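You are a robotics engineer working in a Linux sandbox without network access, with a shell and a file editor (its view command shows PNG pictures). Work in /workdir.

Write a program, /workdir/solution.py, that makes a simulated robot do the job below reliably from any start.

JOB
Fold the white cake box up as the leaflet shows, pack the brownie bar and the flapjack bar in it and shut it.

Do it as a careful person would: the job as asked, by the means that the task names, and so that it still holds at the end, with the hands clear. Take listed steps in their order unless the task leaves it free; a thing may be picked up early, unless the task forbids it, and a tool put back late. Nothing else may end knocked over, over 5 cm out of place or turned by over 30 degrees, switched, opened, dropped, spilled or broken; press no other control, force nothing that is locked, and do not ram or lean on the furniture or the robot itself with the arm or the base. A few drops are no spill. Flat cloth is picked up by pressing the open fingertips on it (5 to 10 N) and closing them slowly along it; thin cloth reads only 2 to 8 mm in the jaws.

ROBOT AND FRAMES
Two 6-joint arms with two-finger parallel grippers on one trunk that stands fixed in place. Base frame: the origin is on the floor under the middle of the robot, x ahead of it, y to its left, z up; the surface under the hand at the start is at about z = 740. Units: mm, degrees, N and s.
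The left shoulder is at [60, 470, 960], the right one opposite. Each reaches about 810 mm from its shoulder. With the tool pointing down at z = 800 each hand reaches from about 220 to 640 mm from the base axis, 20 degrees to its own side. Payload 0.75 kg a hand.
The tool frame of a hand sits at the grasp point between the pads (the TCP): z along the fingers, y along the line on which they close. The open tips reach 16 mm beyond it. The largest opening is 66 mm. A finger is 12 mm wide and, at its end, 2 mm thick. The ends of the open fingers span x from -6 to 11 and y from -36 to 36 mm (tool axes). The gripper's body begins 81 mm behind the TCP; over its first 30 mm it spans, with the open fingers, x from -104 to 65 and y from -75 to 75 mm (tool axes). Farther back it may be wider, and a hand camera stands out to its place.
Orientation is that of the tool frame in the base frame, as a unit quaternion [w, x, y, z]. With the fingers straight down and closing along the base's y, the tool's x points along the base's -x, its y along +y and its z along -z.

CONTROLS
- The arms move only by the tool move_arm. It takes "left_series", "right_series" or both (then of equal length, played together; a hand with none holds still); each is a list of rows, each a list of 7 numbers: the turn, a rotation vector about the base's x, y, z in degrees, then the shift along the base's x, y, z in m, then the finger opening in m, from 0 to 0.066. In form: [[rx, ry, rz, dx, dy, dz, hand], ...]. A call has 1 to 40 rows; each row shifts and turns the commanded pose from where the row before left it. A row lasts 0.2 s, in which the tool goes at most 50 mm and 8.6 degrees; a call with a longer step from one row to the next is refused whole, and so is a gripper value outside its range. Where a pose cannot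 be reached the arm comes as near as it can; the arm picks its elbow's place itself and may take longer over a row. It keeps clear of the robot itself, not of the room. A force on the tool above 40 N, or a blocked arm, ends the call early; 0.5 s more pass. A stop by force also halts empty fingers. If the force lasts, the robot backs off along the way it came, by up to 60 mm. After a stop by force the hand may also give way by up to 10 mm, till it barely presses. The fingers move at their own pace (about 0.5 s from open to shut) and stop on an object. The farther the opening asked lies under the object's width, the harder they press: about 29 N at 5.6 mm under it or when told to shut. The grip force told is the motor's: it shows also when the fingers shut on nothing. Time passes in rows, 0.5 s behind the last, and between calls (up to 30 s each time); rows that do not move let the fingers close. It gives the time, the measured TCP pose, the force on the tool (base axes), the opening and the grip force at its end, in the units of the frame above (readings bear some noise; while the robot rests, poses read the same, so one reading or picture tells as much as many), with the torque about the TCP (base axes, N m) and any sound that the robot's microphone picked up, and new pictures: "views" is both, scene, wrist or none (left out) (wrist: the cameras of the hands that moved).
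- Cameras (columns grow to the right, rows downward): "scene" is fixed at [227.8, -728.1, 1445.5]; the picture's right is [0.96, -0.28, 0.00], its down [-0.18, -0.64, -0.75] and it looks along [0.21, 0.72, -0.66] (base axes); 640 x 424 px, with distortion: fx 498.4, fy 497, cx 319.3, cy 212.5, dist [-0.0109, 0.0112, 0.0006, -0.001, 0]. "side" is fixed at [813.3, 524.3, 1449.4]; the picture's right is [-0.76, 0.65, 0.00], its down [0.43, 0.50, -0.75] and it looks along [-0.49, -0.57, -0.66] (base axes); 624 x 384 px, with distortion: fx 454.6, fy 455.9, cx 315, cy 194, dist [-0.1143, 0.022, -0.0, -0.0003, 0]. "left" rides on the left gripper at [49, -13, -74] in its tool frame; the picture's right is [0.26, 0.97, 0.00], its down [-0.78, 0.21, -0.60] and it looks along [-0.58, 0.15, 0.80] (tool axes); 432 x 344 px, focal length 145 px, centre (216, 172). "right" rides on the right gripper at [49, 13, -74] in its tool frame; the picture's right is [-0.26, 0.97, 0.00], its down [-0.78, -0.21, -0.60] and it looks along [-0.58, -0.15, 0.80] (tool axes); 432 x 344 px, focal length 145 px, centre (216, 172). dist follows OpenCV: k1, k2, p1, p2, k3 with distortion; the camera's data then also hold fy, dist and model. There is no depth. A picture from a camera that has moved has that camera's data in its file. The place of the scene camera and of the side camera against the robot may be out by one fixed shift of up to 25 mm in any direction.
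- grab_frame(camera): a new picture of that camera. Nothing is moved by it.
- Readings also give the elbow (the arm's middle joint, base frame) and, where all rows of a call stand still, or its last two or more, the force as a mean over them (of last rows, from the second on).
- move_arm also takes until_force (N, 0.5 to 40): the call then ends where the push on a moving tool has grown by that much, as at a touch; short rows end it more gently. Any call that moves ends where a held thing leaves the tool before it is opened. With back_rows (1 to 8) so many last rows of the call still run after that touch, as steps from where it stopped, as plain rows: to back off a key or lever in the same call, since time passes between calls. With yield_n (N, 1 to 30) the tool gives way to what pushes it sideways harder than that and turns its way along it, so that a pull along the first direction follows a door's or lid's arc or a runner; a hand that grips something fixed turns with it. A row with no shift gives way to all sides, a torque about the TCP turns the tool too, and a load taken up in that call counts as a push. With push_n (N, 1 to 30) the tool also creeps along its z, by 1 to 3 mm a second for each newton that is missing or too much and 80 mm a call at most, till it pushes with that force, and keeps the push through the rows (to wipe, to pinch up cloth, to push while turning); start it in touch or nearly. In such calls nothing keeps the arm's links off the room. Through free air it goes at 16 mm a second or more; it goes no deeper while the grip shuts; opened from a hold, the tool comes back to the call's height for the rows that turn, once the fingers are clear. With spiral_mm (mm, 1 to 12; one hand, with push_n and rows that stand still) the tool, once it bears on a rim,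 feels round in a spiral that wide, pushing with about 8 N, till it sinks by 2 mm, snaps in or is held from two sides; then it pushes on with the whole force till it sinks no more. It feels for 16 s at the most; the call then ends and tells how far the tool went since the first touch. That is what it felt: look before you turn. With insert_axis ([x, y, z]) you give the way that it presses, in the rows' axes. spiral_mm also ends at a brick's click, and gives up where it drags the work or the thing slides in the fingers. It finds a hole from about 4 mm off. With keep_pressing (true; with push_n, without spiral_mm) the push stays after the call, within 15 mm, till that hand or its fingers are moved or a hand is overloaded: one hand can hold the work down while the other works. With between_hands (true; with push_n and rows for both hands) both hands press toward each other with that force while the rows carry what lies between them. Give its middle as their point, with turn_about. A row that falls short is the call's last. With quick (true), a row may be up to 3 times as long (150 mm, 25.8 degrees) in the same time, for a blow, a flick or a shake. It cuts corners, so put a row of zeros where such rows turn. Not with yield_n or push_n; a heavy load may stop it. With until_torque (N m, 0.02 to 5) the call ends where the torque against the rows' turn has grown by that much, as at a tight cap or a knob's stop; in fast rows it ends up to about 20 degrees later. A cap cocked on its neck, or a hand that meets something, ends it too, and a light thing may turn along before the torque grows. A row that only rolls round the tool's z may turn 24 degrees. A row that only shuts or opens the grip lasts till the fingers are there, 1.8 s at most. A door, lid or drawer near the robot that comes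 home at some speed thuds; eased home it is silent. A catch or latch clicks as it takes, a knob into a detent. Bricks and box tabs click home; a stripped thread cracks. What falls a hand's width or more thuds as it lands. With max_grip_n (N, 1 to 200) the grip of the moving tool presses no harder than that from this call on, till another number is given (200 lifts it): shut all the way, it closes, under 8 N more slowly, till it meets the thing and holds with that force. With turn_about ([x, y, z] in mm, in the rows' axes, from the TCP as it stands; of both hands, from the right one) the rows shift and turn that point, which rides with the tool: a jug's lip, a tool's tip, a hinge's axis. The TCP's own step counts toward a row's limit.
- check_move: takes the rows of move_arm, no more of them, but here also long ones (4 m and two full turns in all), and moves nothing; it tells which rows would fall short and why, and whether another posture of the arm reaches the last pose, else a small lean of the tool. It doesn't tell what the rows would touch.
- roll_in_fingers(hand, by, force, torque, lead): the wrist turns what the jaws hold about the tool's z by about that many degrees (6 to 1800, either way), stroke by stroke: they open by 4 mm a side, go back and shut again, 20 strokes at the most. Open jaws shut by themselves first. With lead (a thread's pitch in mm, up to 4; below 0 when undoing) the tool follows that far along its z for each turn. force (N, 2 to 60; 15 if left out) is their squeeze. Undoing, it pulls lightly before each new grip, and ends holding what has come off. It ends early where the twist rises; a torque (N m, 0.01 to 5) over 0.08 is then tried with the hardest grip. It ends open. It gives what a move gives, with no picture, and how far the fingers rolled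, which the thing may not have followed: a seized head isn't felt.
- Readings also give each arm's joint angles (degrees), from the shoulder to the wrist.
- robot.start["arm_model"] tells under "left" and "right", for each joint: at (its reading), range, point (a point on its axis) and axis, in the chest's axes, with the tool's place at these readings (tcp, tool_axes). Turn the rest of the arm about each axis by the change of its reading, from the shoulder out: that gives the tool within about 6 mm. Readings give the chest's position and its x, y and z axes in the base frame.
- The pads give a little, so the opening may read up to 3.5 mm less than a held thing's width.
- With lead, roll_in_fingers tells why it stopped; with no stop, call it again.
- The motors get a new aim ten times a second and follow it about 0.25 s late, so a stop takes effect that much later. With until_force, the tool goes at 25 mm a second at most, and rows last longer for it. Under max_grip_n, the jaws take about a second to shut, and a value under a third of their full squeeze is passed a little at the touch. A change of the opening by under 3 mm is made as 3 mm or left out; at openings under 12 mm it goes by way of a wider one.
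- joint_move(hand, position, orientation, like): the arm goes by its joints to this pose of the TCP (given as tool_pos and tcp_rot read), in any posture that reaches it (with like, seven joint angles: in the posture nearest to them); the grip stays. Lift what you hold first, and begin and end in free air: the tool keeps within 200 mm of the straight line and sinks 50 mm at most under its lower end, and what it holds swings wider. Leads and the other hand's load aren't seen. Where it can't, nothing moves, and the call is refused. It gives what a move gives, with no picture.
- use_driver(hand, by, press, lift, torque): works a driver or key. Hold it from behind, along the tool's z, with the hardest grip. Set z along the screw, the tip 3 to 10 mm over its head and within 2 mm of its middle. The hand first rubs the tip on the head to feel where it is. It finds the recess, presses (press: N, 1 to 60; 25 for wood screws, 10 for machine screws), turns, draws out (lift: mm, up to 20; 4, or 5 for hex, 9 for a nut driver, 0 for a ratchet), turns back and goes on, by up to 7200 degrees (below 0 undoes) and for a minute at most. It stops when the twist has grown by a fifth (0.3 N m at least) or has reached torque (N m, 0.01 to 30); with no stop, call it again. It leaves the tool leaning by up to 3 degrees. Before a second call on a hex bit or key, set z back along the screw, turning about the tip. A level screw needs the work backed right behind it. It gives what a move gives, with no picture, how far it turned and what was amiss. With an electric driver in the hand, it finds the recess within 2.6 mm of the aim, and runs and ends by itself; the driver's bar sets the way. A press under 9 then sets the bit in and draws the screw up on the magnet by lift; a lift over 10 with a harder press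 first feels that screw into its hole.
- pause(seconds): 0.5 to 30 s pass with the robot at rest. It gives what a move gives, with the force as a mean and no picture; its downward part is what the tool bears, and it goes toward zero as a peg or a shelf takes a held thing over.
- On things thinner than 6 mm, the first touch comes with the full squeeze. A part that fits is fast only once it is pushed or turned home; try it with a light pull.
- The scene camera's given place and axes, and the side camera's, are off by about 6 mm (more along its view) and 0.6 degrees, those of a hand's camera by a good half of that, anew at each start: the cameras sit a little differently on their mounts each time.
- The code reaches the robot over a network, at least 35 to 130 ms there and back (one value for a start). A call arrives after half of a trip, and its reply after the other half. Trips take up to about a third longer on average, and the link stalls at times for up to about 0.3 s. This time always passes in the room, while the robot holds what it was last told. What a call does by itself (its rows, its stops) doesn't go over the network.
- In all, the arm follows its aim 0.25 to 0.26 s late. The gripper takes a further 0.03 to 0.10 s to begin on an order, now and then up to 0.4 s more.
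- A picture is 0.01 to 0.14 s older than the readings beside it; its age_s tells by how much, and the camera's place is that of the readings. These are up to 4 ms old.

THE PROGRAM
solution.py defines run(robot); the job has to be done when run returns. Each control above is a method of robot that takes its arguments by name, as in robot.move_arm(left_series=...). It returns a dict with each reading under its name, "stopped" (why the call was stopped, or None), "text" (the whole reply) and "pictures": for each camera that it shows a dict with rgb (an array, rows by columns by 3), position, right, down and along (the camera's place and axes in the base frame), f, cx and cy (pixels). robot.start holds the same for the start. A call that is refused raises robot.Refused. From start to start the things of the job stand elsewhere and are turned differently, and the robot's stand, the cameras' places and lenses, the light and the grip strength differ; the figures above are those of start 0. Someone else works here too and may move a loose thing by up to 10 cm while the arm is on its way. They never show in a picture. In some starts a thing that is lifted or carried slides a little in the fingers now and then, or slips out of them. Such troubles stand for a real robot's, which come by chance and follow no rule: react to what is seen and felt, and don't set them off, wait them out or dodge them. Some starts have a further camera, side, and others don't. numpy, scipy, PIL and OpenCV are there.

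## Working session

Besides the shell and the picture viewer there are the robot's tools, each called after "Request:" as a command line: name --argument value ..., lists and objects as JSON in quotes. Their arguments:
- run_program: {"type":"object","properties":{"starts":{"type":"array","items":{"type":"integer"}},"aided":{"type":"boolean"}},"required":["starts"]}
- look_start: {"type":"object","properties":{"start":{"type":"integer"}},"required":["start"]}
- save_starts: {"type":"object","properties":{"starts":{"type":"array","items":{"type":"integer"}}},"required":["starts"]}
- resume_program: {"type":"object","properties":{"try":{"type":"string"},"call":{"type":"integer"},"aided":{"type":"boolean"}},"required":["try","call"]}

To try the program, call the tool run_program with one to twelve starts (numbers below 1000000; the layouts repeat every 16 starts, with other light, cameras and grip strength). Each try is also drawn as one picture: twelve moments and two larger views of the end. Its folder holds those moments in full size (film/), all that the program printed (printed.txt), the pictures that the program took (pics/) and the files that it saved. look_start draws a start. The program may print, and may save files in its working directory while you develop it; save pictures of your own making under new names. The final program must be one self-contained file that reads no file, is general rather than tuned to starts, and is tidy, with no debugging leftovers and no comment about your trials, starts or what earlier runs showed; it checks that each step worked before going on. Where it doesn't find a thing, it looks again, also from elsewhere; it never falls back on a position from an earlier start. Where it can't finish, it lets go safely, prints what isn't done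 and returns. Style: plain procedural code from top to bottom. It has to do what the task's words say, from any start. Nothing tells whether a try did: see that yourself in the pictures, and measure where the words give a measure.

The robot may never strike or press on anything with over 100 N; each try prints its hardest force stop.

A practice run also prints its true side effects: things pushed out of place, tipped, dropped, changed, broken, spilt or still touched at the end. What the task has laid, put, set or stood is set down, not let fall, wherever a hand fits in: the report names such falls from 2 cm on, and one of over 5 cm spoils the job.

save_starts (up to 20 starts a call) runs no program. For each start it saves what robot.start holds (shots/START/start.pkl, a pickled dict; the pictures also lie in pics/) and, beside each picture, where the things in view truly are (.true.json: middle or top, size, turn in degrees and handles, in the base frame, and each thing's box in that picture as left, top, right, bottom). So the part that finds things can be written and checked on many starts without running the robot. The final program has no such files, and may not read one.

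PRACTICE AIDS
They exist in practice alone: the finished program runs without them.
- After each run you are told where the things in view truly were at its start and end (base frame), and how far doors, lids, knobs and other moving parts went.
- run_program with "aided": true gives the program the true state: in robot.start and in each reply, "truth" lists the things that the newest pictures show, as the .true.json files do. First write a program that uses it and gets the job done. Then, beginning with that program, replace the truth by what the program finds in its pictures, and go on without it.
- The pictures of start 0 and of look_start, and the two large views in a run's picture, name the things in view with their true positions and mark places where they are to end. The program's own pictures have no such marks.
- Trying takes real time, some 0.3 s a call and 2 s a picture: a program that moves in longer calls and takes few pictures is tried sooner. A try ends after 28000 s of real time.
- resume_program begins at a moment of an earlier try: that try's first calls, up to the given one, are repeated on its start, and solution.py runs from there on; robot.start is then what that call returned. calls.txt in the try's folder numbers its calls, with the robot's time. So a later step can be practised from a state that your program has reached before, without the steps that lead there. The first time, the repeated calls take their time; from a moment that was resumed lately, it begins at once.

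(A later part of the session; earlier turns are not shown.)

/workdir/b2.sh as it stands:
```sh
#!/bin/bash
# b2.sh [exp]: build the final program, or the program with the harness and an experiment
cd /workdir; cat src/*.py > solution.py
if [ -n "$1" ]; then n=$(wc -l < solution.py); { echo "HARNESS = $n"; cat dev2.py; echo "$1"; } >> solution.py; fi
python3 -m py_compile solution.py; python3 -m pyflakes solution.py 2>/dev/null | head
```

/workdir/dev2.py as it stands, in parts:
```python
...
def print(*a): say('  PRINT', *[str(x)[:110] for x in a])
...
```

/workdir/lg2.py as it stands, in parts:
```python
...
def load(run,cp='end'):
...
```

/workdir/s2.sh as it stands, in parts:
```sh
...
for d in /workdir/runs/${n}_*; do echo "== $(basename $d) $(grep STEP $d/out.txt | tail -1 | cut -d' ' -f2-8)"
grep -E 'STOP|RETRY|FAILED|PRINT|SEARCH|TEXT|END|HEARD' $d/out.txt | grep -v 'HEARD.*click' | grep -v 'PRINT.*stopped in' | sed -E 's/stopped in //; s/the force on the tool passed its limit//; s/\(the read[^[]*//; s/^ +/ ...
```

Request:
resume_program --try "127_start159" --call 290 --aided true

```text
start 159: the program ran to its end; ended at 781 s after 91 calls; force stops 0; side effects: none; picture: runs/128_start159/film.png
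truly, at the start (base frame, mm): white cake box middle [448.0, -91.0, 741.0], turned -178.0 degrees; brownie bar middle [321.0, 173.0, 749.0], turned -9.0 degrees; white cake box inside top [448.0, -93.0, 743.0], turned -178.0 degrees; flapjack bar middle [585.0, 151.0, 749.0], turned -30.0 degrees; white cake box right side middle [340.0, -95.0, 741.0], turned to -0.0 degrees (shut 90.0, open 0.0); white cake box right back ear middle [344.0, -208.0, 741.0], turned to 0.0 degrees (shut 90.0, open 0.0); white cake box right front ear middle [336.0, 17.0, 741.0], turned to -0.0 degrees (shut 90.0, open 0.0); white cake box inner wall middle [442.0, 81.0, 741.0], turned to -0.0 degrees (shut 90.0, open 0.0); white cake box back wall middle [452.0, -205.0, 741.0], turned to -0.0 degrees (shut 90.0, open 0.0); white cake box wall top middle [443.0, 52.0, 741.0], turned to -0.0 degrees (shut 90.0, open 0.0); white cake box front wall middle [444.0, 22.0, 741.0], turned to -0.0 degrees (shut 90.0, open 0.0); white cake box right lid wing middle [359.0, -319.0, 741.0], turned to 0.0 degrees (shut 90.0, open 0.0); white cake box lid middle [456.0, -313.0, 741.0], turned to 0.0 degrees (shut 90.0, open 0.0); white cake box left side middle [556.0, -88.0, 741.0], turned to -0.0 degrees (shut 90.0, open 0.0); white cake box left back ear middle [560.0, -200.0, 741.0], turned to 0.0 degrees (shut 90.0, open 0.0); white cake box left front ear middle [552.0, 25.0, 741.0], turned to -0.0 degrees (shut 90.0, open 0.0)
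truly, at the end (base frame, mm): white cake box middle [405.0, -13.0, 742.0], turned -176.0 degrees; brownie bar middle [443.0, 311.0, 749.0], turned 90.0 degrees; white cake box inside top [405.0, -15.0, 743.0], turned -176.0 degrees; flapjack bar middle [534.0, 385.0, 749.0], turned 89.0 degrees; white cake box lid flap middle [429.0, -337.0, 742.0], turned to 0.9 degrees (shut 90.0, open 0.0); white cake box right lid wing middle [324.0, -244.0, 742.0], turned to 0.1 degrees (shut 90.0, open 0.0); white cake box lid middle [421.0, -234.0, 741.0], turned to 0.0 degrees (shut 90.0, open 0.0); white cake box left lid wing middle [519.0, -230.0, 742.0], turned to 0.4 degrees (shut 90.0, open 0.0); white cake box right back ear middle [360.0, -103.0, 767.0], turned to 83.1 degrees (shut 90.0, open 0.0); white cake box back wall middle [413.0, -126.0, 742.0], turned to -0.0 degrees (shut 90.0, open 0.0); white cake box wall top middle [399.0, 70.0, 794.0], turned to 92.3 degrees (shut 90.0, open 0.0); white cake box front wall middle [398.0, 74.0, 768.0], turned to 89.5 degrees (shut 90.0, open 0.0); white cake box right front ear middle [347.0, 66.0, 767.0], turned to 89.6 degrees (shut 90.0, open 0.0); white cake box left back ear middle [463.0, -95.0, 767.0], turned to 83.9 degrees (shut 90.0, open 0.0); white cake box inner wall middle [399.0, 67.0, 768.0], turned to 86.9 degrees (shut 90.0, open 0.0); white cake box left front ear middle [450.0, 74.0, 767.0], turned to 89.6 degrees (shut 90.0, open 0.0)
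truly, parts that move: white cake box right side turns from 90 (shut) to 0 (open) degrees: -0 at the start, -0 to 158.6 on the way, 91.1 at the end; white cake box right back ear turns from 90 (shut) to 0 (open) degrees: 0 at the start, -70.8 to 156.6 on the way, 83.1 at the end; white cake box right front ear turns from 90 (shut) to 0 (open) degrees: -0 at the start, -70.8 to 148.6 on the way, 89.6 at the end; white cake box inner wall turns from 90 (shut) to 0 (open) degrees: -0 at the start, -0 to 129.3 on the way, 86.9 at the end; white cake box back wall turns from 90 (shut) to 0 (open) degrees: -0 at the start, -1.7 to 0.4 on the way, -0 at the end; white cake box wall top turns from 90 (shut) to 0 (open) degrees: -0 at the start, -0 to 94 on the way, 92.3 at the end; white cake box front wall turns from 90 (shut) to 0 (open) degrees: -0 at the start, -0.1 to 90.6 on the way, 89.5 at the end; white cake box right lid wing turns from 90 (shut) to 0 (open) degrees: 0 at the start, 0 to 0.1 on the way, 0.1 at the end
```

```bash
cd /workdir; cat runs/128_start159/out.txt | sed -E 's/stopped in //; s/; the commanded.*//' | cut -c1-170
```

```text
CP 127_start159 618.50
#291 travel:335 L x0 [205 69][205 69] w0 g17 F[2 0 5] R[3 -25  6] F[1 0 25] 44/1/20/88/89 d -3 -4 -1 
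#292 roll_front:1204 L x-1 [186 53][186 53] w0 g17 F[-9 4 5] R[3 -25  6] F[1 0 24] 44/1/20/88/89 d -3 -4 -1 
#293 roll_front:1205 L x1 [133 55][97 96] w55 g0 F[-8 8 4] R[3 -25  6] F[1 0 24] 76/3/23/89/89 d -3 -4 -1 
#294 brush:257 L x1 [112 56][70 95] w58 g0 F[-9 9 5] R[3 -25  6] F[2 0 24] 90/4/25/90/90 d -3 -4 -1 
#295 brush:257 L x1 [100 46][54 85] w60 g0 F[-10 10  6] R[3 -25  6] F[1 -1 24] 90/13/39/90/90 d -3 -4 -1 
#296 brush:257 L x3 [96 41][45 72] w61 g0 F[-11 12  5] R[3 -25  6] F[0 1 24] 90/23/50/90/90 d -3 -4 -1 
#297 brush:257 L x3 [96 36][40 58] w61 g0 F[-9 12 6] R[3 -25  6] F[1 -1 24] 90/36/56/90/90 d -3 -4 -1 
#298 brush:257 L x3 [93 31][43 40] w51 g0 F[-10 12  4] R[3 -25  6] F[0 0 24] 90/38/79/90/90 d -3 -4 -1 
#299 brush:257 L x3 [90 29][49 35] w42 g0 F[-10 13  4] R[3 -25  6] F[2 -1 24] 88/38/90/90/90 d -3 -4 -1 
#300 brush:257 L x2 [90 27][55 30] w35 g1 F[-10 13  5] R[3 -25  6] F[2 0 24] 87/37/102/90/90 d -3 -4 -1 
#301 brush:257 L x2 [90 23][62 26] w29 g1 F[-1 2 6] R[3 -25  6] F[1 0 23] 88/35/114/90/90 d -3 -4 -1 
#302 brush:257 L x1 [88 20][68 21] w20 g1 F[-4 4 6] R[2 -25  6] F[1 1 24] 90/34/126/90/90 d -3 -4 -1 
#303 brush:257 L x1 [88 18][72 19] w16 g5 F[14 -19  0] R[2 -25  6] F[1 1 24] 90/37/129/90/90 d -4 -4 -1 
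#304 bear:270 L x0 [88 18][72 18] w16 g4 F[8 -12  0] R[2 -25  6] F[7 8 8] 90/39/128/90/90 d -4 -4 -1 
#305 st:1237>grip:278 L x0 [88 18][77 18] w11 g17 F[3 -5 -1] R[2 -25  6] F[7 8 8] 91/50/126/90/90 d -4 -4 0 
  #305 grip seat_tabs:1237 10.60 16.80
#306 st:1238 L x0 [88 18][78 18] w10 g15 F[12 -15 -2] R[2 -25  6] F[6 7 8] 91/54/123/90/90 d -4 -4 0 
#307 st:1245>grip:278 L x0 [87 18][78 18] w9 g12 F[3 -5 -4] R[2 -25  6] F[5 7 9] 90/56/122/90/90 d -4 -4 -1 
  #307 grip seat_tabs:1245 9.10 11.90
#308 st:1246>stroke:1226 L x-4 [89 2][80 2] w9 g12 F[-4 3 23] R[1 -26  6] F[3 5 8] 90/59/120/90/90 d -4 -3 0 
#309 st:1246>stroke:1227>bear:270 L x-4 [89 3][80 3] w9 g11 F[-7 8 0] R[1 -26  6] F[4 5 10] 90/59/120/90/90 d -4 -3 0 
#310 st:1248>grip:278 L x-4 [92 4][75 4] w16 g1 F[-4 4 -2] R[1 -26  6] F[4 4 9] 90/54/120/90/90 d -4 -3 0 
#311 st:1249 L x36 [88 25][72 25] w16 g2 F[-16 14  2] R[2 -27  6] F[4 4 9] 90/46/120/90/90 d -3 -3 -1 
#312 st:1250>grip:278 L x37 [87 25][77 25] w11 g10 F[3 -5 5] R[2 -27  6] F[4 3 10] 90/50/124/90/90 d -3 -4 -1 
  #312 grip seat_tabs:1250 10.60 10.00
#313 st:1251>let_go:746>bear:270 L x39 [87 24][78 24] w9 g11 F[1 -3 2] R[2 -27  6] F[4 4 -2] 90/55/122/90/90 d -2 -4 -2 
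#314 st:1251>let_go:747 L x39 [87 24][79 24] w9 g11 F[1 -2 2] R[0 -64 83] F[11 10 -8] 90/58/121/90/90 d -1 -4 -2 
#315 st:1252>travel:335 L x40 [88 24][80 24] w9 g10 F[-10  8  1] R[-118  -7 114] F[3 14 -5] 90/60/120/90/90 d 0 -3 -2 
#316 st:1253 L x40 [88 24][80 24] w9 g12 F[-8 8 3] R[-60 83 74] F[-4 -18  3] 90/60/120/90/90 d 0 -3 -2 
#318 st:1255 L x41 [88 24][80 24] w9 g11 F[-7 6 3] R[-62 81 58] F[6 15 24] 90/64/116/90/90 d 1 -3 -2 
#319 st:1256>stroke:1226 L x36 [90 2][81 2] w9 g12 F[8 -8 26] R[-62 81 57] F[5 12 24] 90/71/109/90/90 d 1 -2 -1 
#320 st:1256>stroke:1227>bear:270 L x36 [90 2][82 2] w9 g11 F[-6 4 -4] R[-62 81 57] F[4 8 26] 90/71/109/90/90 d 2 -2 -1 
#321 st:1257 L x35 [91 3][82 3] w9 g12 F[-5 4 -1] R[-64 81 73] F[5 18 -8] 90/72/108/90/90 d 2 -1 0 
#322 st:1258 L x36 [91 3][82 3] w9 g11 F[-3 2 -2] R[-122 -11 109] F[3 14 -6] 90/72/108/90/90 d 2 -1 0 
#323 st:1259>grip:278 L x35 [109  3][64 3] w45 g1 F[2 -4 -1] R[-122 -11 109] F[3 13 -5] 81/44/85/89/89 d 3 13 0 
#324 st:1260 L x35 [111 80][65 79] w46 g3 F[1 -1 -9] R[-122 -12 110] F[3 12 -5] 78/42/82/89/89 d 9 17 3 tilt10
  #328 located [405.3 -11.6   3.5] dbox [-4.3 -3.4 -0.5] bare 0.020 FW 60/52 WT -3/41 IW 87/74 | RS=91 LS=91 RFE=88 LFE=89 RBE=85 LBE=84 FW=52 WT=41 IW=74
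  RETRY roll_front 1
  #331 located [405.6 -11.4   3.5] dbox [-4.6 -3.6 -0.5] bare 0.000 FW 57/52 WT 29/41 IW 90/74 | 
  #335 located [403.1 -11.2   3.8] dbox [-2.1 -3.8 -0.8] bare 0.002 | 
#341 travel:335 L x0 [162 33][134 92] w66 g0 F[-7 4 6] R[2 -26  6] F[11 11 20] 52/41/74/88/89 d -1 -3 -1 
#342 brush:257 L x1 [109 30][83 90] w66 g0 F[-6 8 6] R[2 -26  6] F[10 11 19] 55/41/74/88/89 d -1 -3 -1 
#343 brush:257 L x2 [88 39][66 91] w57 g0 F[-1 5 -8] R[2 -27  6] F[9 10 22] 90/41/74/90/90 d -1 -3 -1 
#344 brush:257 L x-1 [87 40][55 71] w45 g0 F[0 4 -8] R[1 -27  6] F[8 8 22] 90/41/74/90/90 d -1 -4 -1 
#345 brush:257 L x1 [88 35][47 54] w45 g1 F[-10 11  3] R[1 -27  6] F[8 8 21] 90/41/74/90/90 d -1 -4 -1 
#346 brush:257 L x1 [90 28][46 36] w45 g1 F[-11 13  4] R[1 -27  6] F[8 7 21] 85/45/82/89/90 d -1 -4 -1 
#347 brush:257 L x1 [91 25][50 30] w41 g1 F[-10 13  4] R[1 -27  6] F[8 7 21] 84/47/88/89/89 d -1 -4 -1 
#348 brush:257 L x1 [89 23][54 26] w35 g0 F[-8 11 4] R[1 -27  6] F[7 7 21] 86/50/93/89/90 d -1 -4 -1 
#349 brush:257 L x0 [90 23][61 25] w29 g1 F[13 -15 -6] R[1 -28  6] F[6 7 22] 87/53/99/90/90 d -1 -4 -1 
#350 brush:257 L x-2 [90 17][69 18] w20 g0 F[-5 6 4] R[1 -28  6] F[6 8 21] 89/57/110/90/90 d -1 -4 -1 
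#351 brush:257 L x-3 [87 14][78 14] w9 g4 F[-3 1 0] R[1 -28  6] F[6 6 22] 90/60/120/90/90 d -1 -4 -1 
#352 bear:270 L x-3 [87 14][79 14] w9 g4 F[-2 0 -1] R[1 -27  6] F[8 8 9] 90/60/119/90/90 d -1 -4 -1 
#353 st:1237>grip:278 L x-3 [87 15][78 14] w9 g4 F[-3 -2 0] R[1 -28  6] F[9 9 8] 90/60/119/90/90 d -1 -4 -1 
  #353 grip seat_tabs:1237 8.90 4.30
#354 st:1238 L x-3 [87 14][78 14] w8 g21 F[11 -14  0] R[1 -28  6] F[8 8 9] 90/60/119/90/90 d -1 -5 -1 
#355 st:1245>grip:278 L x-3 [87 14][78 14] w9 g14 F[12 -15  0] R[1 -28  6] F[7 9 9] 90/60/119/90/90 d -1 -5 -1 
  #355 grip seat_tabs:1245 8.60 13.50
#356 st:1246>stroke:1226 L x-4 [87 3][78 3] w9 g12 F[1 -2 25] R[1 -28  6] F[6 6 7] 90/61/118/90/90 d -2 -4 -1 
#357 st:1246>stroke:1227>bear:270 L x-5 [87 3][79 3] w9 g11 F[-10  9  0] R[0 -28  6] F[3 4 10] 90/61/118/90/90 d -2 -4 -1 
#358 st:1248>grip:278 L x-5 [90 4][74 4] w16 g1 F[-7 9 -1] R[0 -28  6] F[5 5 9] 90/60/115/90/90 d -2 -4 -1 
#359 st:1249 L x37 [88 25][72 25] w16 g1 F[-13  9  2] R[0 -28  6] F[3 4 9] 90/55/113/90/90 d -2 -4 -1 
#360 st:1250>grip:278 L x38 [86 24][78 24] w8 g15 F[-12 10  3] R[0 -29  6] F[4 4 10] 90/59/120/90/90 d -1 -5 -1 
  #360 grip seat_tabs:1250 8.40 14.80
#361 st:1251>let_go:746>bear:270 L x38 [86 24][78 24] w8 g14 F[-11  9  3] R[0 -29  6] F[7 6 -2] 90/60/120/90/90 d -1 -5 -1 
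#362 st:1251>let_go:747 L x40 [87 24][78 24] w8 g15 F[-8 7 4] R[-2 -64 85] F[11 10 -6] 90/60/120/90/90 d 0 -4 -1 
#363 st:1252>travel:335 L x40 [87 24][78 24] w8 g15 F[-2 0 5] R[-120  -6 114] F[3 15 -5] 90/60/119/90/90 d 0 -4 -1 
#364 st:1253 L x40 [87 24][79 24] w8 g14 F[-2 0 4] R[-60 79 71] F[-5 -17  3] 90/60/119/90/90 d 0 -4 -1 
#366 st:1255 L x40 [88 24][79 24] w9 g15 F[-1 0 3] R[-62 82 58] F[4 17 26] 90/68/112/90/90 d 1 -3 -1 
  HEARD 367 click, click roll_front:1213>seat_tabs:1256>stroke:1226
#367 st:1256>stroke:1226 L x36 [90 2][81 2] w9 g12 F[-9 9 24] R[-63 80 55] F[5 11 24] 90/94/87/90/90 d 2 -2 0 
#368 st:1256>stroke:1227>bear:270 L x35 [90 3][82 3] w9 g11 F[-5 4 -4] R[-63 81 56] F[3 7 23] 90/94/86/90/90 d 2 -1 0 
#369 st:1257 L x34 [90 4][82 3] w9 g10 F[-7 7 -2] R[-65 78 72] F[2 6 -8] 90/94/86/90/90 d 2 -2 0 
#370 st:1258 L x35 [90 4][81 4] w9 g11 F[-5 5 -2] R[-121  -9 109] F[4 15 -4] 90/94/86/90/90 d 2 -2 0 
#371 st:1259>grip:278 L x34 [107  4][63 4] w45 g0 F[1 -1 -1] R[-121 -10 109] F[4 14 -5] 90/92/87/90/90 d 2 -2 0 
#372 st:1260 L x35 [107 80][63 80] w45 g0 F[0 -1 -7] R[-121 -10 109] F[3 13 -5] 90/92/87/90/90 d 2 -2 0 
#373 st:1262 L x-1 [83 66][83 66] w0 g14 F[1 -2 5] R[-122 -10 110] F[2 7 -4] 90/92/87/90/90 d 2 -2 0 
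#374 st:1263 L x0 [83 55][83 55] w0 g14 F[9 -12 27] R[-122 -10 110] F[1 6 -4] 90/92/87/90/90 d 2 -2 0 
#375 st:1264 L x-1 [81 69][81 69] w0 g15 F[0 0 -8] R[-122 -10 110] F[2 6 -6] 90/92/87/90/90 d 2 -2 0 
  #379 located [408.7  -9.3   4.5] dbox [-3.7 -3.7 -0.5] bare 0.001 FW 85/90 WT 85/92 IW 89/87 | RBE=83 FW=90 WT=92 IW=87
STEP 17 roll_front ok call 380 t=780 cpu=4 peak 31 r roll_front:1213>seat_tabs:1255 | 
END RS=91 LS=91 RFE=90 LFE=90 RBE=83 LBE=84 FW=90 WT=92 IW=87 BW=-0 LID=0 RW=0 LW=0 LF=1 [ 61. 321.   9.] [156. 388.   9.]
```

```bash
cd /workdir; awk '/STEP 17 /{f=1} f{print} /SEARCH.*264.9/{exit}' runs/127_start155/out.txt | sed -E 's/stopped in //; s/; the commanded.*//' | grep -v -E "bar |plan|LIFT" | cut -c1-170; for d in runs/1{18,20,27}_*; do echo $(basename $d) $(grep -B1 "STEP 17" $d/out.txt | head -1 | grep -oE "WT [-0-9]+/[-0-9]+ IW [-0-9]+/[-0-9]+") $(grep HEARD $d/out.txt | grep -oE "seat_tabs:[0-9]+") end $(grep END $d/out.txt | grep -oE "WT=[0-9]+ IW=[0-9]+"); done
```

```text
STEP 17 roll_front ok call 751 t=1415 cpu=14 peak 29 r place_box:1312>draw_box:1299>hold:1027>bear:270 | 
  #760 located [395.2 -11.5   4.8] dbox [2.8 2.5 0.2] bare 0.006 | 
  #763 grip take_front:1282 8.80 16.80
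  #771 located [388.4  99.3   0.2] dbox [ 3.6  0.7 -0.2] bare 0.005 | WT=82 IW=97
STEP 18 move_on LID ok call 772 t=1449 cpu=1 peak 21 l move_on:1324>place_box:1314>shift_box:1288>take_front:1279 | 
  #777 located [389.2  99.2   0.1] dbox [ 2.8  0.8 -0.1] bare 0.002 | 
STEP 19 lift_flap RW ok call 786 t=1474 cpu=0 peak 25 r lift_flap:1071 | RW=20
  #791 located [395.2 102.3   1.4] dbox [2.8 0.7 0.6] bare 0.003 | 
STEP 20 lift_flap LW ok call 803 t=1500 cpu=0 peak 26 r lift_flap:1059 | LW=19
  #808 located [392.7 102.1  -0.3] dbox [3.3 0.9 0.3] bare 0.008 | 
STEP 21 lift_flap LF ok call 816 t=1523 cpu=0 peak 28 r lift_flap:1071 | LF=21
  #820 located [394.2 113.6  -0.6] dbox [1.8 0.4 0.6] bare 0.003 | 
  #841 located [392.9 107.9  -0.7] dbox [3.1 7.1 0.7] bare 0.049 BW 97/91 LID 13/18 | RBE=94 LBE=94 BW=91 LID=18 LF=25
  #850 located [393.2 112.6  -0.6] dbox [1.8 2.4 0.6] bare 0.000 | BW=-0 LID=0 LF=20
STEP 22 raise_back ok call 856 t=1602 cpu=1 peak 28 l raise_back:1365>hold:1026>bear:270 | 
  #859 located [392.6 113.   -0.5] dbox [2.4 2.  0.5] bare 0.004 RW 18/20 | 
  #869 located [390.7 113.9  -0.2] dbox [3.3 1.1 0.2] bare 0.004 RW 98/96 | RW=96
STEP 23 fold_flap RW ok call 870 t=1632 cpu=0 peak 22 l fold_flap:1123>fold_over:1099>travel:335 | 
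  #873 located [390.4 114.   -0. ] dbox [3.6 1.  0. ] bare 0.004 LW 16/19 | 
  #883 located [391.3 116.5  -0.3] dbox [ 2.7 -0.5  0.3] bare 0.048 LW 102/96 | LW=96
STEP 24 fold_flap LW ok call 884 t=1658 cpu=0 peak 22 r fold_flap:1123>fold_over:1100 | 
  #887 located [392.  116.2  -0.5] dbox [ 2.  -0.2  0.5] bare 0.035 LF 12/20 | 
  #897 located [391.7 112.9  -0.7] dbox [2.3 3.1 0.7] bare 0.000 LF 69/70 | LF=70
STEP 25 fold_flap LF ok call 898 t=1686 cpu=0 peak 22 r fold_flap:1120>fold_over:1100 | 
  #904 located [390.9 114.6  -0.6] dbox [3.1 1.4 0.6] bare 0.005 BW -0/-0 LID 1/2 | 
  #909 located [391.3 112.8  -0.6] dbox [2.7 3.2 0.6] bare 0.000 | 
  #913 grip take_front:1282 8.60 18.00
  #926 located [387.4 111.4  -0.3] dbox [4.6 1.6 0.3] bare 0.009 BW 40/-0 LID 10/8 | WT=80 IW=99 LID=8
STEP 26 stand_lid ok call 927 t=1749 cpu=2 peak 22 l stand_lid:1377>rest:754>let_go:747 | 
  #931 located [387.7 111.5  -0.4] dbox [4.3 1.5 0.4] bare 0.009 | 
  #940 grip carry_bar:901 42.20 2.20
STEP 27 pack brownie 22 ok call 946 t=1780 cpu=1 peak 18 l pack:1407>carry_bar:889 | BW=41
  #950 located [387.3 111.4  -0.3] dbox [4.7 1.6 0.3] bare 0.011 | 
  #957 grip carry_bar:901 44.40 4.00
STEP 28 pack flapjack -40 ok call 964 t=1813 cpu=1 peak 26 l pack:1407>carry_bar:904>set_down:869>settle:302 | 
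  #968 located [387.9 112.2  -0.2] dbox [4.1 0.8 0.2] bare 0.015 BW 39/41 LID 10/8 | 
  #972 located [387.  111.6  -0.1] dbox [5.  1.4 0.1] bare 0.012 | 
  PRINT Cut short: the box isn't where it was
  SEARCH [356.9 168.9   0.7] -> [264.9 304.9  -8.9]
118_start127 WT 84/92 IW 89/87 seat_tabs:1251 end WT=90 IW=89
118_start128 WT 83/89 IW 89/90 seat_tabs:1242 end WT=90 IW=89
118_start129 WT 85/90 IW 89/90 seat_tabs:1242 end WT=90 IW=89
118_start130 WT 62/89 IW 90/90 seat_tabs:1242 end WT=92 IW=87
118_start131 WT 86/89 IW 90/90 seat_tabs:1242 end WT=89 IW=92
118_start132 WT 87/85 IW 90/94 seat_tabs:1252 end WT=84 IW=96
118_start133 WT 83/90 IW 89/89 seat_tabs:1242 end WT=88 IW=91
118_start134 WT 92/93 IW 94/87 seat_tabs:1252 end WT=89 IW=90
120_start135 WT 83/90 IW 89/89 seat_tabs:1245 end WT=93 IW=87
120_start136 WT 85/85 IW 89/94 seat_tabs:1245 end WT=83 IW=96
120_start137 WT 85/90 IW 90/89 seat_tabs:1255 end WT=87 IW=92
120_start138 WT 31/34 IW 1/75 end WT=30 IW=66
120_start139 WT 84/87 IW 89/92 seat_tabs:1255 end WT=83 IW=96
120_start140 WT 86/90 IW 90/89 seat_tabs:1245 end WT=88 IW=91
120_start143 WT 85/90 IW 89/89 seat_tabs:1255 end WT=86 IW=93
120_start150 WT 92/90 IW 94/89 seat_tabs:1245 end WT=93 IW=87
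127_start151 WT 86/89 IW 90/90 seat_tabs:1246 end WT=90 IW=90
127_start152 WT 85/92 IW 90/87 seat_tabs:1256 end WT=88 IW=91
127_start153 WT 83/90 IW 89/89 seat_tabs:1246 end WT=89 IW=90
127_start154 WT 85/91 IW 89/88 seat_tabs:1256 end WT=88 IW=92
127_start155 WT 84/84 IW 89/95 seat_tabs:1256 end WT=49 IW=70
127_start156 WT 84/89 IW 89/90 seat_tabs:1256 end WT=86 IW=94
127_start157 WT 85/82 IW 90/97 seat_tabs:1246 end WT=84 IW=96
127_start158 WT 84/89 IW 89/90 seat_tabs:1256 end WT=85 IW=94
127_start159 WT 86/84 IW 90/95 seat_tabs:1256 end WT=80 IW=100
127_start160 WT 84/86 IW 89/93 seat_tabs:1256 end WT=84 IW=97
127_start161 WT 86/93 IW 90/86 seat_tabs:1255 end WT=93 IW=86
127_start162 WT 83/90 IW 89/90 seat_tabs:1246 end WT=91 IW=88
```

```bash
cd /workdir; ./b2.sh 'def run(robot):
    G["ATTEMPTS"] = 1; trace_send("shut", ("FW","WT","IW","BW","LID","LF")); go(robot, ("127_start155", 28), last=29)'
```

```text
(no output)
```

Request:
resume_program --try "127_start155" --call 964 --aided true

```text
start 155: the program ran to its end; ended at 1896 s after 39 calls; force stops 0; side effects: none; picture: runs/129_start155/film.png
truly, at the start (base frame, mm): white cake box middle [358.0, -59.0, 741.0], turned 158.0 degrees; brownie bar middle [312.0, 265.0, 749.0], turned 131.0 degrees; white cake box inside top [358.0, -61.0, 743.0], turned 158.0 degrees; flapjack bar middle [596.0, 224.0, 749.0], turned 161.0 degrees; white cake box right side middle [258.0, -18.0, 741.0], turned to -0.0 degrees (shut 90.0, open 0.0); white cake box right back ear middle [216.0, -122.0, 741.0], turned to 0.0 degrees (shut 90.0, open 0.0); white cake box right front ear middle [301.0, 86.0, 741.0], turned to -0.0 degrees (shut 90.0, open 0.0); white cake box back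 wall middle [315.0, -164.0, 741.0], turned to -0.0 degrees (shut 90.0, open 0.0); white cake box front wall middle [402.0, 45.0, 741.0], turned to -0.0 degrees (shut 90.0, open 0.0); white cake box wall top middle [413.0, 73.0, 741.0], turned to -0.0 degrees (shut 90.0, open 0.0); white cake box left side middle [459.0, -101.0, 741.0], turned to -0.0 degrees (shut 90.0, open 0.0); white cake box inner wall middle [424.0, 100.0, 741.0], turned to -0.0 degrees (shut 90.0, open 0.0); white cake box left back ear middle [416.0, -205.0, 741.0], turned to 0.0 degrees (shut 90.0, open 0.0); white cake box left front ear middle [501.0, 3.0, 741.0], turned to -0.0 degrees (shut 90.0, open 0.0); white cake box right lid wing middle [183.0, -230.0, 741.0], turned to 0.0 degrees (shut 90.0, open 0.0); white cake box lid middle [274.0, -264.0, 741.0], turned to -0.0 degrees (shut 90.0, open 0.0)
truly, at the end (base frame, mm): white cake box middle [392.0, 116.0, 741.0], turned 180.0 degrees; brownie bar middle [384.0, 136.0, 752.0], turned 90.0 degrees; white cake box inside top [392.0, 114.0, 743.0], turned 180.0 degrees; flapjack bar middle [391.0, 75.0, 752.0], turned 90.0 degrees; white cake box wall top middle [393.0, 199.0, 795.0], turned to 82.3 degrees (shut 90.0, open 0.0); white cake box right front ear middle [341.0, 200.0, 767.0], turned to 89.6 degrees (shut 90.0, open 0.0); white cake box front wall middle [393.0, 203.0, 768.0], turned to 89.6 degrees (shut 90.0, open 0.0); white cake box inner wall middle [393.0, 196.0, 769.0], turned to 97.8 degrees (shut 90.0, open 0.0); white cake box lid flap middle [393.0, 191.0, 774.0], turned to 86.8 degrees (shut 90.0, open 0.0); white cake box left front ear middle [444.0, 199.0, 767.0], turned to 89.6 degrees (shut 90.0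, open 0.0); white cake box lid middle [392.0, 109.0, 795.0], turned to 91.9 degrees (shut 90.0, open 0.0); white cake box right lid wing middle [317.0, 113.0, 775.0], turned to 95.8 degrees (shut 90.0, open 0.0); white cake box right side middle [311.0, 116.0, 768.0], turned to 91.2 degrees (shut 90.0, open 0.0); white cake box left lid wing middle [467.0, 112.0, 775.0], turned to 96.4 degrees (shut 90.0, open 0.0); white cake box left side middle [473.0, 115.0, 768.0], turned to 91.1 degrees (shut 90.0, open 0.0); white cake box right back ear middle [340.0, 34.0, 767.0], turned to 91.5 degrees (shut 90.0, open 0.0)
truly, parts that move: white cake box right side turns from 90 (shut) to 0 (open) degrees: -0 at the start, -0 to 155.8 on the way, 91.2 at the end; white cake box right back ear turns from 90 (shut) to 0 (open) degrees: 0 at the start, -62 to 158.5 on the way, 91.5 at the end; white cake box right front ear turns from 90 (shut) to 0 (open) degrees: -0 at the start, -62 to 148.4 on the way, 89.6 at the end; white cake box back wall turns from 90 (shut) to 0 (open) degrees: -0 at the start, -2.3 to 90.6 on the way, 87.7 at the end; white cake box front wall turns from 90 (shut) to 0 (open) degrees: -0 at the start, -0.1 to 90.6 on the way, 89.6 at the end; white cake box wall top turns from 90 (shut) to 0 (open) degrees: -0 at the start, -0.1 to 84.7 on the way, 82.3 at the end; white cake box left side turns from 90 (shut) to 0 (open) degrees: -0 at the start, -0 to 155 on the way, 91.1 at the end; white cake box inner wall turns from 90 (shut) to 0 (open) degrees: -0 at the start, -0 to 123.6 on the way, 97.8 at the end
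```

```bash
cd /workdir; cat runs/129_start155/out.txt | sed -E 's/stopped in //; s/; the commanded.*//' | cut -c1-170
```

```text
  #968 located [387.8 111.7  -0.3] dbox [4.2 1.3 0.3] bare 0.011 BW 39/-99 LID 10/8 | RS=91 LS=91 RFE=90 LFE=90 RBE=93 FW=90 WT=80 IW=99 LID=8 RW=96 LW=96 LF=70
#969 travel:335 L x2 [84 69][84 69] w0 g17 F[4 1 4] R[-47 -451 174] F[7 0 -4] 90/80/99/41/8/70 d 4 1 0 
  #972 located [387.3 111.3  -0.2] dbox [4.7 1.7 0.2] bare 0.010 | LBE=93 BW=41
#973 lead_lid:1419 L x1 [85 70][85 70] w0 g18 F[10 -3 -9] R[-47 -450 174] F[6 -1 -4] 90/80/99/41/8/70 d 5 2 0 
#974 lead_lid:1421 L x1 [84 59][84 59] w0 g18 F[5 -2 20] R[-47 -450 174] F[6 0 -4] 90/80/99/41/8/70 d 5 2 0 
#975 travel:335 L x1 [86 57][86 57] w0 g18 F[3 0 20] R[ 2 -250  58] F[2 1 4] 90/80/99/41/8/70 d 5 2 0 
#976 lead_lid:1423 L x1 [86 57][86 57] w0 g17 F[4 0 19] R[ 1 -203  42] F[-7 -8 6] 90/80/99/42/8/78 d 5 2 0 
#978 lead_lid:1425 L x0 [86 57][86 57] w0 g18 F[4 1 19] R[2 -67 118] F[-10 -13  2] 90/80/99/91/19/70 d 5 2 0 
#979 lead_lid:1427 L x0 [86 57][86 57] w0 g17 F[3 1 19] R[2 -50 109] F[-9 -16  4] 90/80/99/91/35/70 d 5 2 0 
#980 lead_lid:1427 L x0 [87 57][87 57] w0 g17 F[3 1 18] R[3 -38 100] F[-9 -15  3] 90/80/99/91/47/70 d 5 2 0 
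#981 lead_lid:1427 L x1 [87 57][87 57] w0 g17 F[4 1 19] R[3 -29 87] F[-10 -16  5] 90/80/99/91/62/70 d 5 2 0 
#982 lead_lid:1428 L x-1 [151 150][151 150] w0 g18 F[-2  0 -10] R[3 -28 88] F[-8 -10  3] 90/80/99/91/61/70 d 5 3 0 
#983 tuck_flap:1441 L x-2 [99 123][45 139] w56 g0 F[-12  9 -1] R[3 -26 85] F[-6 -8 4] 90/80/99/91/65/70 d 5 4 0 
#986 tuck_flap:1443 L x-1 [88 93][42 107] w48 g1 F[3 -1 7] R[2 -25 85] F[-5 -6 4] 90/80/99/89/69/71 d 5 4 0 
#987 tuck_flap:1444 L x-2 [88 92][42 106] w48 g0 F[2 0 6] R[-1 -91 36] F[-8 -10  6] 90/80/99/89/69/71 d 5 4 0 
#988 tuck_flap:1446 L x-1 [81 90][40 108] w45 g0 F[12 -8 -3] R[-1 -91 35] F[-7 -10  6] 90/80/99/89/70/83 d 5 4 0 
#989 tuck_flap:1446 L x0 [78 86][42 107] w41 g0 F[2 0 7] R[-1 -91 35] F[-6 -8 5] 90/80/99/89/70/93 d 5 4 0 
#990 tuck_flap:1446 L x0 [72 84][43 106] w37 g1 F[2 -1 6] R[-1 -91 35] F[-6 -8 5] 90/80/99/89/71/104 d 5 4 0 
#991 tuck_flap:1446 L x1 [67 83][43 107] w34 g0 F[2 1 5] R[0 -91 35] F[-5 -8 4] 90/80/99/88/71/113 d 5 4 0 
#992 tuck_flap:1446 L x2 [66 74][46 98] w32 g2 F[3 -2 6] R[0 -91 35] F[-4 -6 4] 90/80/99/88/75/117 d 5 4 -1 
#993 tuck_flap:1446 L x1 [68 63][49 88] w32 g2 F[2 -1 6] R[0 -91 35] F[-3 -5 4] 90/80/99/88/79/116 d 5 4 0 
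#994 tuck_flap:1448 L x1 [82 60][50 60] w32 g0 F[-12 10  2] R[0 -91 35] F[-3 -5 3] 90/80/99/88/90/89 d 5 5 0 
#995 tuck_flap:1449 L x0 [83 57][51 57] w32 g0 F[8 -5 18] R[0 -91 34] F[-4 -4 4] 90/81/99/88/92/88 d 5 5 0 
#997 tuck_flap:1451 L x1 [81 101][49 101] w32 g0 F[-3 1 -9] R[ 1 -133  79] F[6 6 -7] 90/82/98/88/92/87 d 5 5 0 
  #1002 located [389.  113.   -1.2] dbox [3.  3.  1.2] bare 0.005 BW 88/88 LID 90/92 | RBE=92 LBE=91 WT=82 BW=88 LID=92 LF=87
STEP 29 shut ok call 1003 t=1895 cpu=3 peak 21 l shut:1462>lead_lid:1421 | 
END RS=91 LS=91 RFE=90 LFE=90 RBE=92 LBE=91 FW=90 WT=82 IW=98 BW=88 LID=92 RW=96 LW=96 LF=87 [-8. 20. 12.] [ -1. -41.  12.]
```

```bash
cd /workdir; ls runs/127_start155/pics | grep -E "^(09[6-9]|9[6-9]|100|101)" | grep png | head -30; sed -n 972,1004p runs/127_start155/calls.txt | tr '\n' ';'; echo; sed -n 1,45p runs/129_start155/calls.txt | tr '\n' ';'; cat mont.py | head -20
```

```text
098_scene.png
099_left.png
1000_scene.png
1002_scene.png
1003_left.png
1004_right.png
1006_scene.png
1007_left.png
1008_right.png
100_right.png
101_scene.png
960_scene.png
961_left.png
962_right.png
963_scene.png
964_left.png
964_right.png
964_scene.png
965_scene.png
966_left.png
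967_right.png
968_left.png
971_left.png
981_left.png
982_scene.png
983_left.png
983_right.png
983_scene.png
984_scene.png
985_left.png
972 1822.8 s grab_frame;973 1824.0 s move_arm;974 1826.0 s move_arm;975 1830.5 s move_arm;976 1832.0 s move_arm;977 1833.0 s move_arm;978 1836.7 s move_arm;979 1838.1 s move_arm;980 1839.4 s move_arm;981 1841.0 s move_arm;982 1844.9 s move_arm;983 1848.9 s move_arm;984 1850.0 s move_arm;985 1851.0 s move_arm;986 1853.3 s move_arm;987 1857.4 s move_arm;988 1858.8 s move_arm;989 1860.3 s move_arm;990 1862.2 s move_arm;991 1863.7 s move_arm;992 1865.3 s move_arm;993 1867.0 s move_arm;994 1871.6 s move_arm;995 1872.9 s move_arm;996 1880.5 s pause;997 1883.0 s move_arm;998 1888.6 s pause;999 1894.3 s move_arm;1000 1894.5 s grab_frame;1001 1894.6 s grab_frame;1002 1894.8 s grab_frame;1003 1896.9 s move_arm;1004 1897.9 s move_arm;
1 4.2 s move_arm;2 6.8 s move_arm;3 14.0 s move_arm;4 21.1 s move_arm;5 24.8 s move_arm;6 32.1 s move_arm;7 35.4 s move_arm;8 37.8 s move_arm;9 45.3 s move_arm;10 52.4 s move_arm;11 55.9 s move_arm;12 62.4 s move_arm;13 65.2 s move_arm;14 67.3 s grab_frame;15 67.4 s grab_frame;16 68.7 s move_arm;17 70.1 s move_arm;18 75.6 s move_arm;19 76.7 s move_arm;20 77.8 s move_arm;21 79.2 s move_arm;22 82.5 s move_arm;23 85.5 s move_arm;24 86.8 s move_arm;25 88.9 s move_arm;26 91.1 s move_arm;27 94.2 s move_arm;28 97.1 s move_arm;29 98.6 s move_arm;30 103.0 s move_arm;31 104.1 s move_arm;32 105.2 s move_arm;33 106.2 s move_arm;34 107.3 s move_arm;35 108.4 s move_arm;36 109.5 s move_arm;37 110.9 s move_arm;38 113.5 s move_arm;39 117.4 s move_arm;40 118.5 s move_arm;41 119.7 s move_arm;42 121.8 s move_arm;43 124.1 s move_arm;44 127.8 s move_arm;45 130.7 s move_arm;import sys,cv2,numpy as np
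# mont.py out cols scale files...
out,cols,sc=sys.argv[1],int(sys.argv[2]),float(sys.argv[3])
ims=[]
for f in sys.argv[4:]:
    crop=None
    if '@' in f: f,c=f.split('@'); crop=list(map(int,c.split(',')))
    im=cv2.imread(f)
    if crop: im=im[crop[1]:crop[3],crop[0]:crop[2]]
    im=(255*(im/255.)**0.7).astype('u1')
    im=cv2.resize(im,None,fx=sc,fy=sc,interpolation=cv2.INTER_CUBIC if sc>1 else cv2.INTER_AREA)
    cv2.putText(im,f.split('/')[-1][:-4],(3,12),0,0.42,(0,255,255),1); ims.append(im)
h=max(i.shape[0] for i in ims); w=max(i.shape[1] for i in ims)
M=np.zeros((h*((len(ims)+cols-1)//cols),w*cols,3),'u1')
for k,i in enumerate(ims): M[k//cols*h:k//cols*h+i.shape[0],k%cols*w:k%cols*w+i.shape[1]]=i
cv2.imwrite(out,M)
```

```bash
cd /workdir; cat > t32.py <<'E'
import pickle, sys, cv2, numpy as np
L = pickle.load(open('runs/127_start155/log.pkl','rb'))
ims=[]
for c, r, q, box, folds, w in L:
    if 966 <= c <= 1002:
        t = r['truth']; t = t['things'] if isinstance(t, dict) else t
        print(c, w, list(r['pictures']), [(a['name'][15:], a.get('now'), a['centre']) for a in t if a['name'] in ('white cake box','white cake box front wall','white cake box lid')], r.get('heard'))
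        if c >= 1000:
            for n,p in r['pictures'].items(): ims.append(cv2.resize(np.asarray(p['rgb'])[...,::-1],(520,380)))
cv2.imwrite('v/a.png', np.hstack(ims))
E
python3 t32.py | cut -c1-260
```

```text
966 shut:1461>is_shut:1457>locate_box:795>look:762 ['scene'] [('', None, [392.0, 113.0, 741.0]), ('front wall', 89.6, [392.0, 200.0, 768.0]), ('lid', 8.3, [391.0, -66.0, 839.0])] None
967 shut:1461>is_shut:1457>locate_box:795>look:762 ['left'] [('', None, [392.0, 113.0, 741.0]), ('front wall', 89.6, [392.0, 200.0, 768.0]), ('lid', 8.3, [391.0, -66.0, 839.0])] None
968 shut:1461>is_shut:1457>locate_box:795>look:762 ['right'] [('', None, [392.0, 113.0, 741.0]), ('front wall', 89.6, [392.0, 200.0, 768.0]), ('lid', 8.3, [391.0, -66.0, 839.0])] None
970 shut:1462>lead_lid:1418>locate_box:795>look:762 ['scene'] [('', None, [392.0, 113.0, 741.0]), ('front wall', 89.6, [392.0, 200.0, 768.0])] None
971 shut:1462>lead_lid:1418>locate_box:795>look:762 ['left'] [('', None, [392.0, 113.0, 741.0]), ('front wall', 89.6, [392.0, 200.0, 768.0])] None
972 shut:1462>lead_lid:1418>locate_box:795>look:762 ['right'] [('', None, [392.0, 113.0, 741.0]), ('front wall', 89.6, [392.0, 200.0, 768.0])] None
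1000 shut:1466>is_shut:1457>locate_box:795>look:762 ['scene'] [('', None, [358.0, 275.0, 741.0]), ('front wall', 45.6, [352.0, 380.0, 761.0]), ('lid', 45.5, [366.0, 144.0, 858.0])] None
1001 shut:1466>is_shut:1457>locate_box:795>look:762 ['left'] [('', None, [358.0, 275.0, 741.0]), ('front wall', 45.6, [352.0, 380.0, 761.0]), ('lid', 45.5, [366.0, 144.0, 858.0])] None
1002 shut:1466>is_shut:1457>locate_box:795>look:762 ['right'] [('', None, [358.0, 275.0, 741.0]), ('front wall', 45.6, [352.0, 380.0, 761.0]), ('lid', 45.5, [366.0, 144.0, 858.0])] None
```

View /workdir/v/a.png

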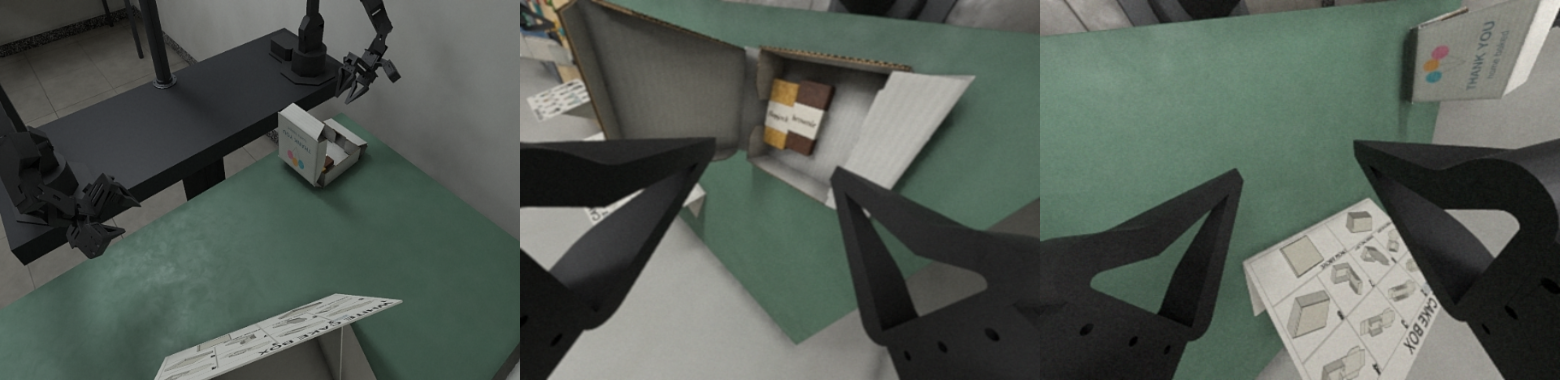

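```bash
cd /workdir; ./b2.sh 'def run(robot):
    r = robot.pause(seconds=0.5)
    say({k: v for k, v in r.items() if "tool_pos" in k or "force" in k or "width" in k})
    for c in ("scene", "left", "right"):
        t = truth(robot.grab_frame(camera=c))
        say(c, [(SHORT.get(k, k), a.get("now"), a["centre"]) for k, a in t.items() if k in ("box", "front wall", "wall top", "inner wall", "back wall", "lid", "lid flap")])'
```

```text
(no output)
```

Request:
resume_program --try "127_start155" --call 993 --aided true

```text
start 155: the program ran to its end; ended at 1869 s after 4 calls; force stops 0; side effects: cake box back is still touched; cake box lid is still touched; cake box flap is still touched; picture: runs/130_start155/film.png
truly, at the start (base frame, mm): white cake box middle [358.0, -59.0, 741.0], turned 158.0 degrees; brownie bar middle [312.0, 265.0, 749.0], turned 131.0 degrees; white cake box inside top [358.0, -61.0, 743.0], turned 158.0 degrees; flapjack bar middle [596.0, 224.0, 749.0], turned 161.0 degrees; white cake box right side middle [258.0, -18.0, 741.0], turned to -0.0 degrees (shut 90.0, open 0.0); white cake box right back ear middle [216.0, -122.0, 741.0], turned to 0.0 degrees (shut 90.0, open 0.0); white cake box right front ear middle [301.0, 86.0, 741.0], turned to -0.0 degrees (shut 90.0, open 0.0); white cake box back wall middle [315.0, -164.0, 741.0], turned to -0.0 degrees (shut 90.0, open 0.0); white cake box front wall middle [402.0, 45.0, 741.0], turned to -0.0 degrees (shut 90.0, open 0.0); white cake box wall top middle [413.0, 73.0, 741.0], turned to -0.0 degrees (shut 90.0, open 0.0); white cake box left side middle [459.0, -101.0, 741.0], turned to -0.0 degrees (shut 90.0, open 0.0); white cake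 box inner wall middle [424.0, 100.0, 741.0], turned to -0.0 degrees (shut 90.0, open 0.0); white cake box left back ear middle [416.0, -205.0, 741.0], turned to 0.0 degrees (shut 90.0, open 0.0); white cake box left front ear middle [501.0, 3.0, 741.0], turned to -0.0 degrees (shut 90.0, open 0.0); white cake box right lid wing middle [183.0, -230.0, 741.0], turned to 0.0 degrees (shut 90.0, open 0.0); white cake box lid middle [274.0, -264.0, 741.0], turned to -0.0 degrees (shut 90.0, open 0.0)
truly, at the end (base frame, mm): white cake box middle [392.0, 115.0, 741.0], turned 180.0 degrees; brownie bar middle [384.0, 136.0, 752.0], turned 90.0 degrees; white cake box inside top [392.0, 113.0, 743.0], turned 180.0 degrees; flapjack bar middle [391.0, 75.0, 752.0], turned 90.0 degrees; white cake box lid flap middle [393.0, 181.0, 812.0], turned to 115.5 degrees (shut 90.0, open 0.0); white cake box back wall middle [392.0, 28.0, 768.0], turned to 88.5 degrees (shut 90.0, open 0.0); white cake box wall top middle [393.0, 199.0, 795.0], turned to 80.4 degrees (shut 90.0, open 0.0); white cake box inner wall middle [393.0, 195.0, 769.0], turned to 98.7 degrees (shut 90.0, open 0.0); white cake box right back ear middle [340.0, 34.0, 767.0], turned to 93.4 degrees (shut 90.0, open 0.0); white cake box front wall middle [393.0, 202.0, 768.0], turned to 89.6 degrees (shut 90.0, open 0.0); white cake box left back ear middle [444.0, 33.0, 767.0], turned to 93.4 degrees (shut 90.0, open 0.0); white cake box lid middle [392.0, 106.0, 814.0], turned to 77.7 degrees (shut 90.0, open 0.0); white cake box left lid wing middle [467.0, 114.0, 795.0], turned to 96.4 degrees (shut 90.0, open 0.0); white cake box right lid wing middle [318.0, 115.0, 795.0], turned to 95.8 degrees (shut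 90.0, open 0.0); white cake box left side middle [473.0, 114.0, 768.0], turned to 91.1 degrees (shut 90.0, open 0.0); white cake box right side middle [312.0, 116.0, 768.0], turned to 91.2 degrees (shut 90.0, open 0.0)
truly, parts that move: white cake box right side turns from 90 (shut) to 0 (open) degrees: -0 at the start, -0 to 91.2 on the way, 91.2 at the end; white cake box right back ear turns from 90 (shut) to 0 (open) degrees: 0 at the start, 0 to 93.4 on the way, 93.4 at the end; white cake box right front ear turns from 90 (shut) to 0 (open) degrees: -0 at the start, -0 to -0 on the way, -0 at the end; white cake box back wall turns from 90 (shut) to 0 (open) degrees: -0 at the start, -0 to 90.6 on the way, 88.5 at the end; white cake box front wall turns from 90 (shut) to 0 (open) degrees: -0 at the start, -0 to 90.3 on the way, 89.6 at the end; white cake box wall top turns from 90 (shut) to 0 (open) degrees: -0 at the start, -0 to 80.5 on the way, 80.4 at the end; white cake box left side turns from 90 (shut) to 0 (open) degrees: -0 at the start, -0 to 91.1 on the way, 91.1 at the end; white cake box inner wall turns from 90 (shut) to 0 (open) degrees: -0 at the start, -0 to 98.7 on the way, 98.7 at the end
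```

```bash
cd /workdir; cat runs/130_start155/out.txt | cut -c1-420; ls runs/130_start155/pics | tail -8
```

```text
{'left_tool_pos': [384.5, 179.1, 821.2], 'left_wrist_force': [2.4, -0.4, 5.3], 'left_mean force': [2.85, -0.36, 5.15], 'left_width': 32.8, 'left_grip_force': 1.9, 'right_tool_pos': [383.1, 17.5, 784.7], 'right_wrist_force': [-3.8, -6.0, 4.1], 'right_mean force': [-3.89, -6.28, 4.04], 'right_width': 0.0, 'right_grip_force': 18.9}
scene [('box', None, [393.0, 115.0, 741.0]), ('LF', 115.5, [393.0, 181.0, 812.0]), ('BW', 88.5, [392.0, 28.0, 768.0]), ('WT', 80.4, [393.0, 199.0, 795.0]), ('IW', 98.7, [393.0, 195.0, 769.0]), ('FW', 89.6, [393.0, 202.0, 768.0]), ('LID', 77.6, [392.0, 106.0, 814.0])]
left [('box', None, [393.0, 115.0, 741.0]), ('LF', 115.5, [393.0, 181.0, 812.0]), ('BW', 88.5, [392.0, 28.0, 768.0]), ('WT', 80.4, [393.0, 199.0, 795.0]), ('IW', 98.7, [393.0, 195.0, 769.0]), ('FW', 89.6, [393.0, 202.0, 768.0]), ('LID', 77.6, [392.0, 106.0, 814.0])]
right [('box', None, [392.0, 115.0, 741.0]), ('LF', 115.5, [393.0, 181.0, 812.0]), ('BW', 88.5, [392.0, 28.0, 768.0]), ('WT', 80.4, [393.0, 199.0, 795.0]), ('IW', 98.7, [393.0, 195.0, 769.0]), ('FW', 89.6, [393.0, 202.0, 768.0]), ('LID', 77.7, [392.0, 106.0, 814.0])]
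1064_scene.json
1064_scene.png
1065_left.json
1065_left.png
1066_right.json
1066_right.png
```

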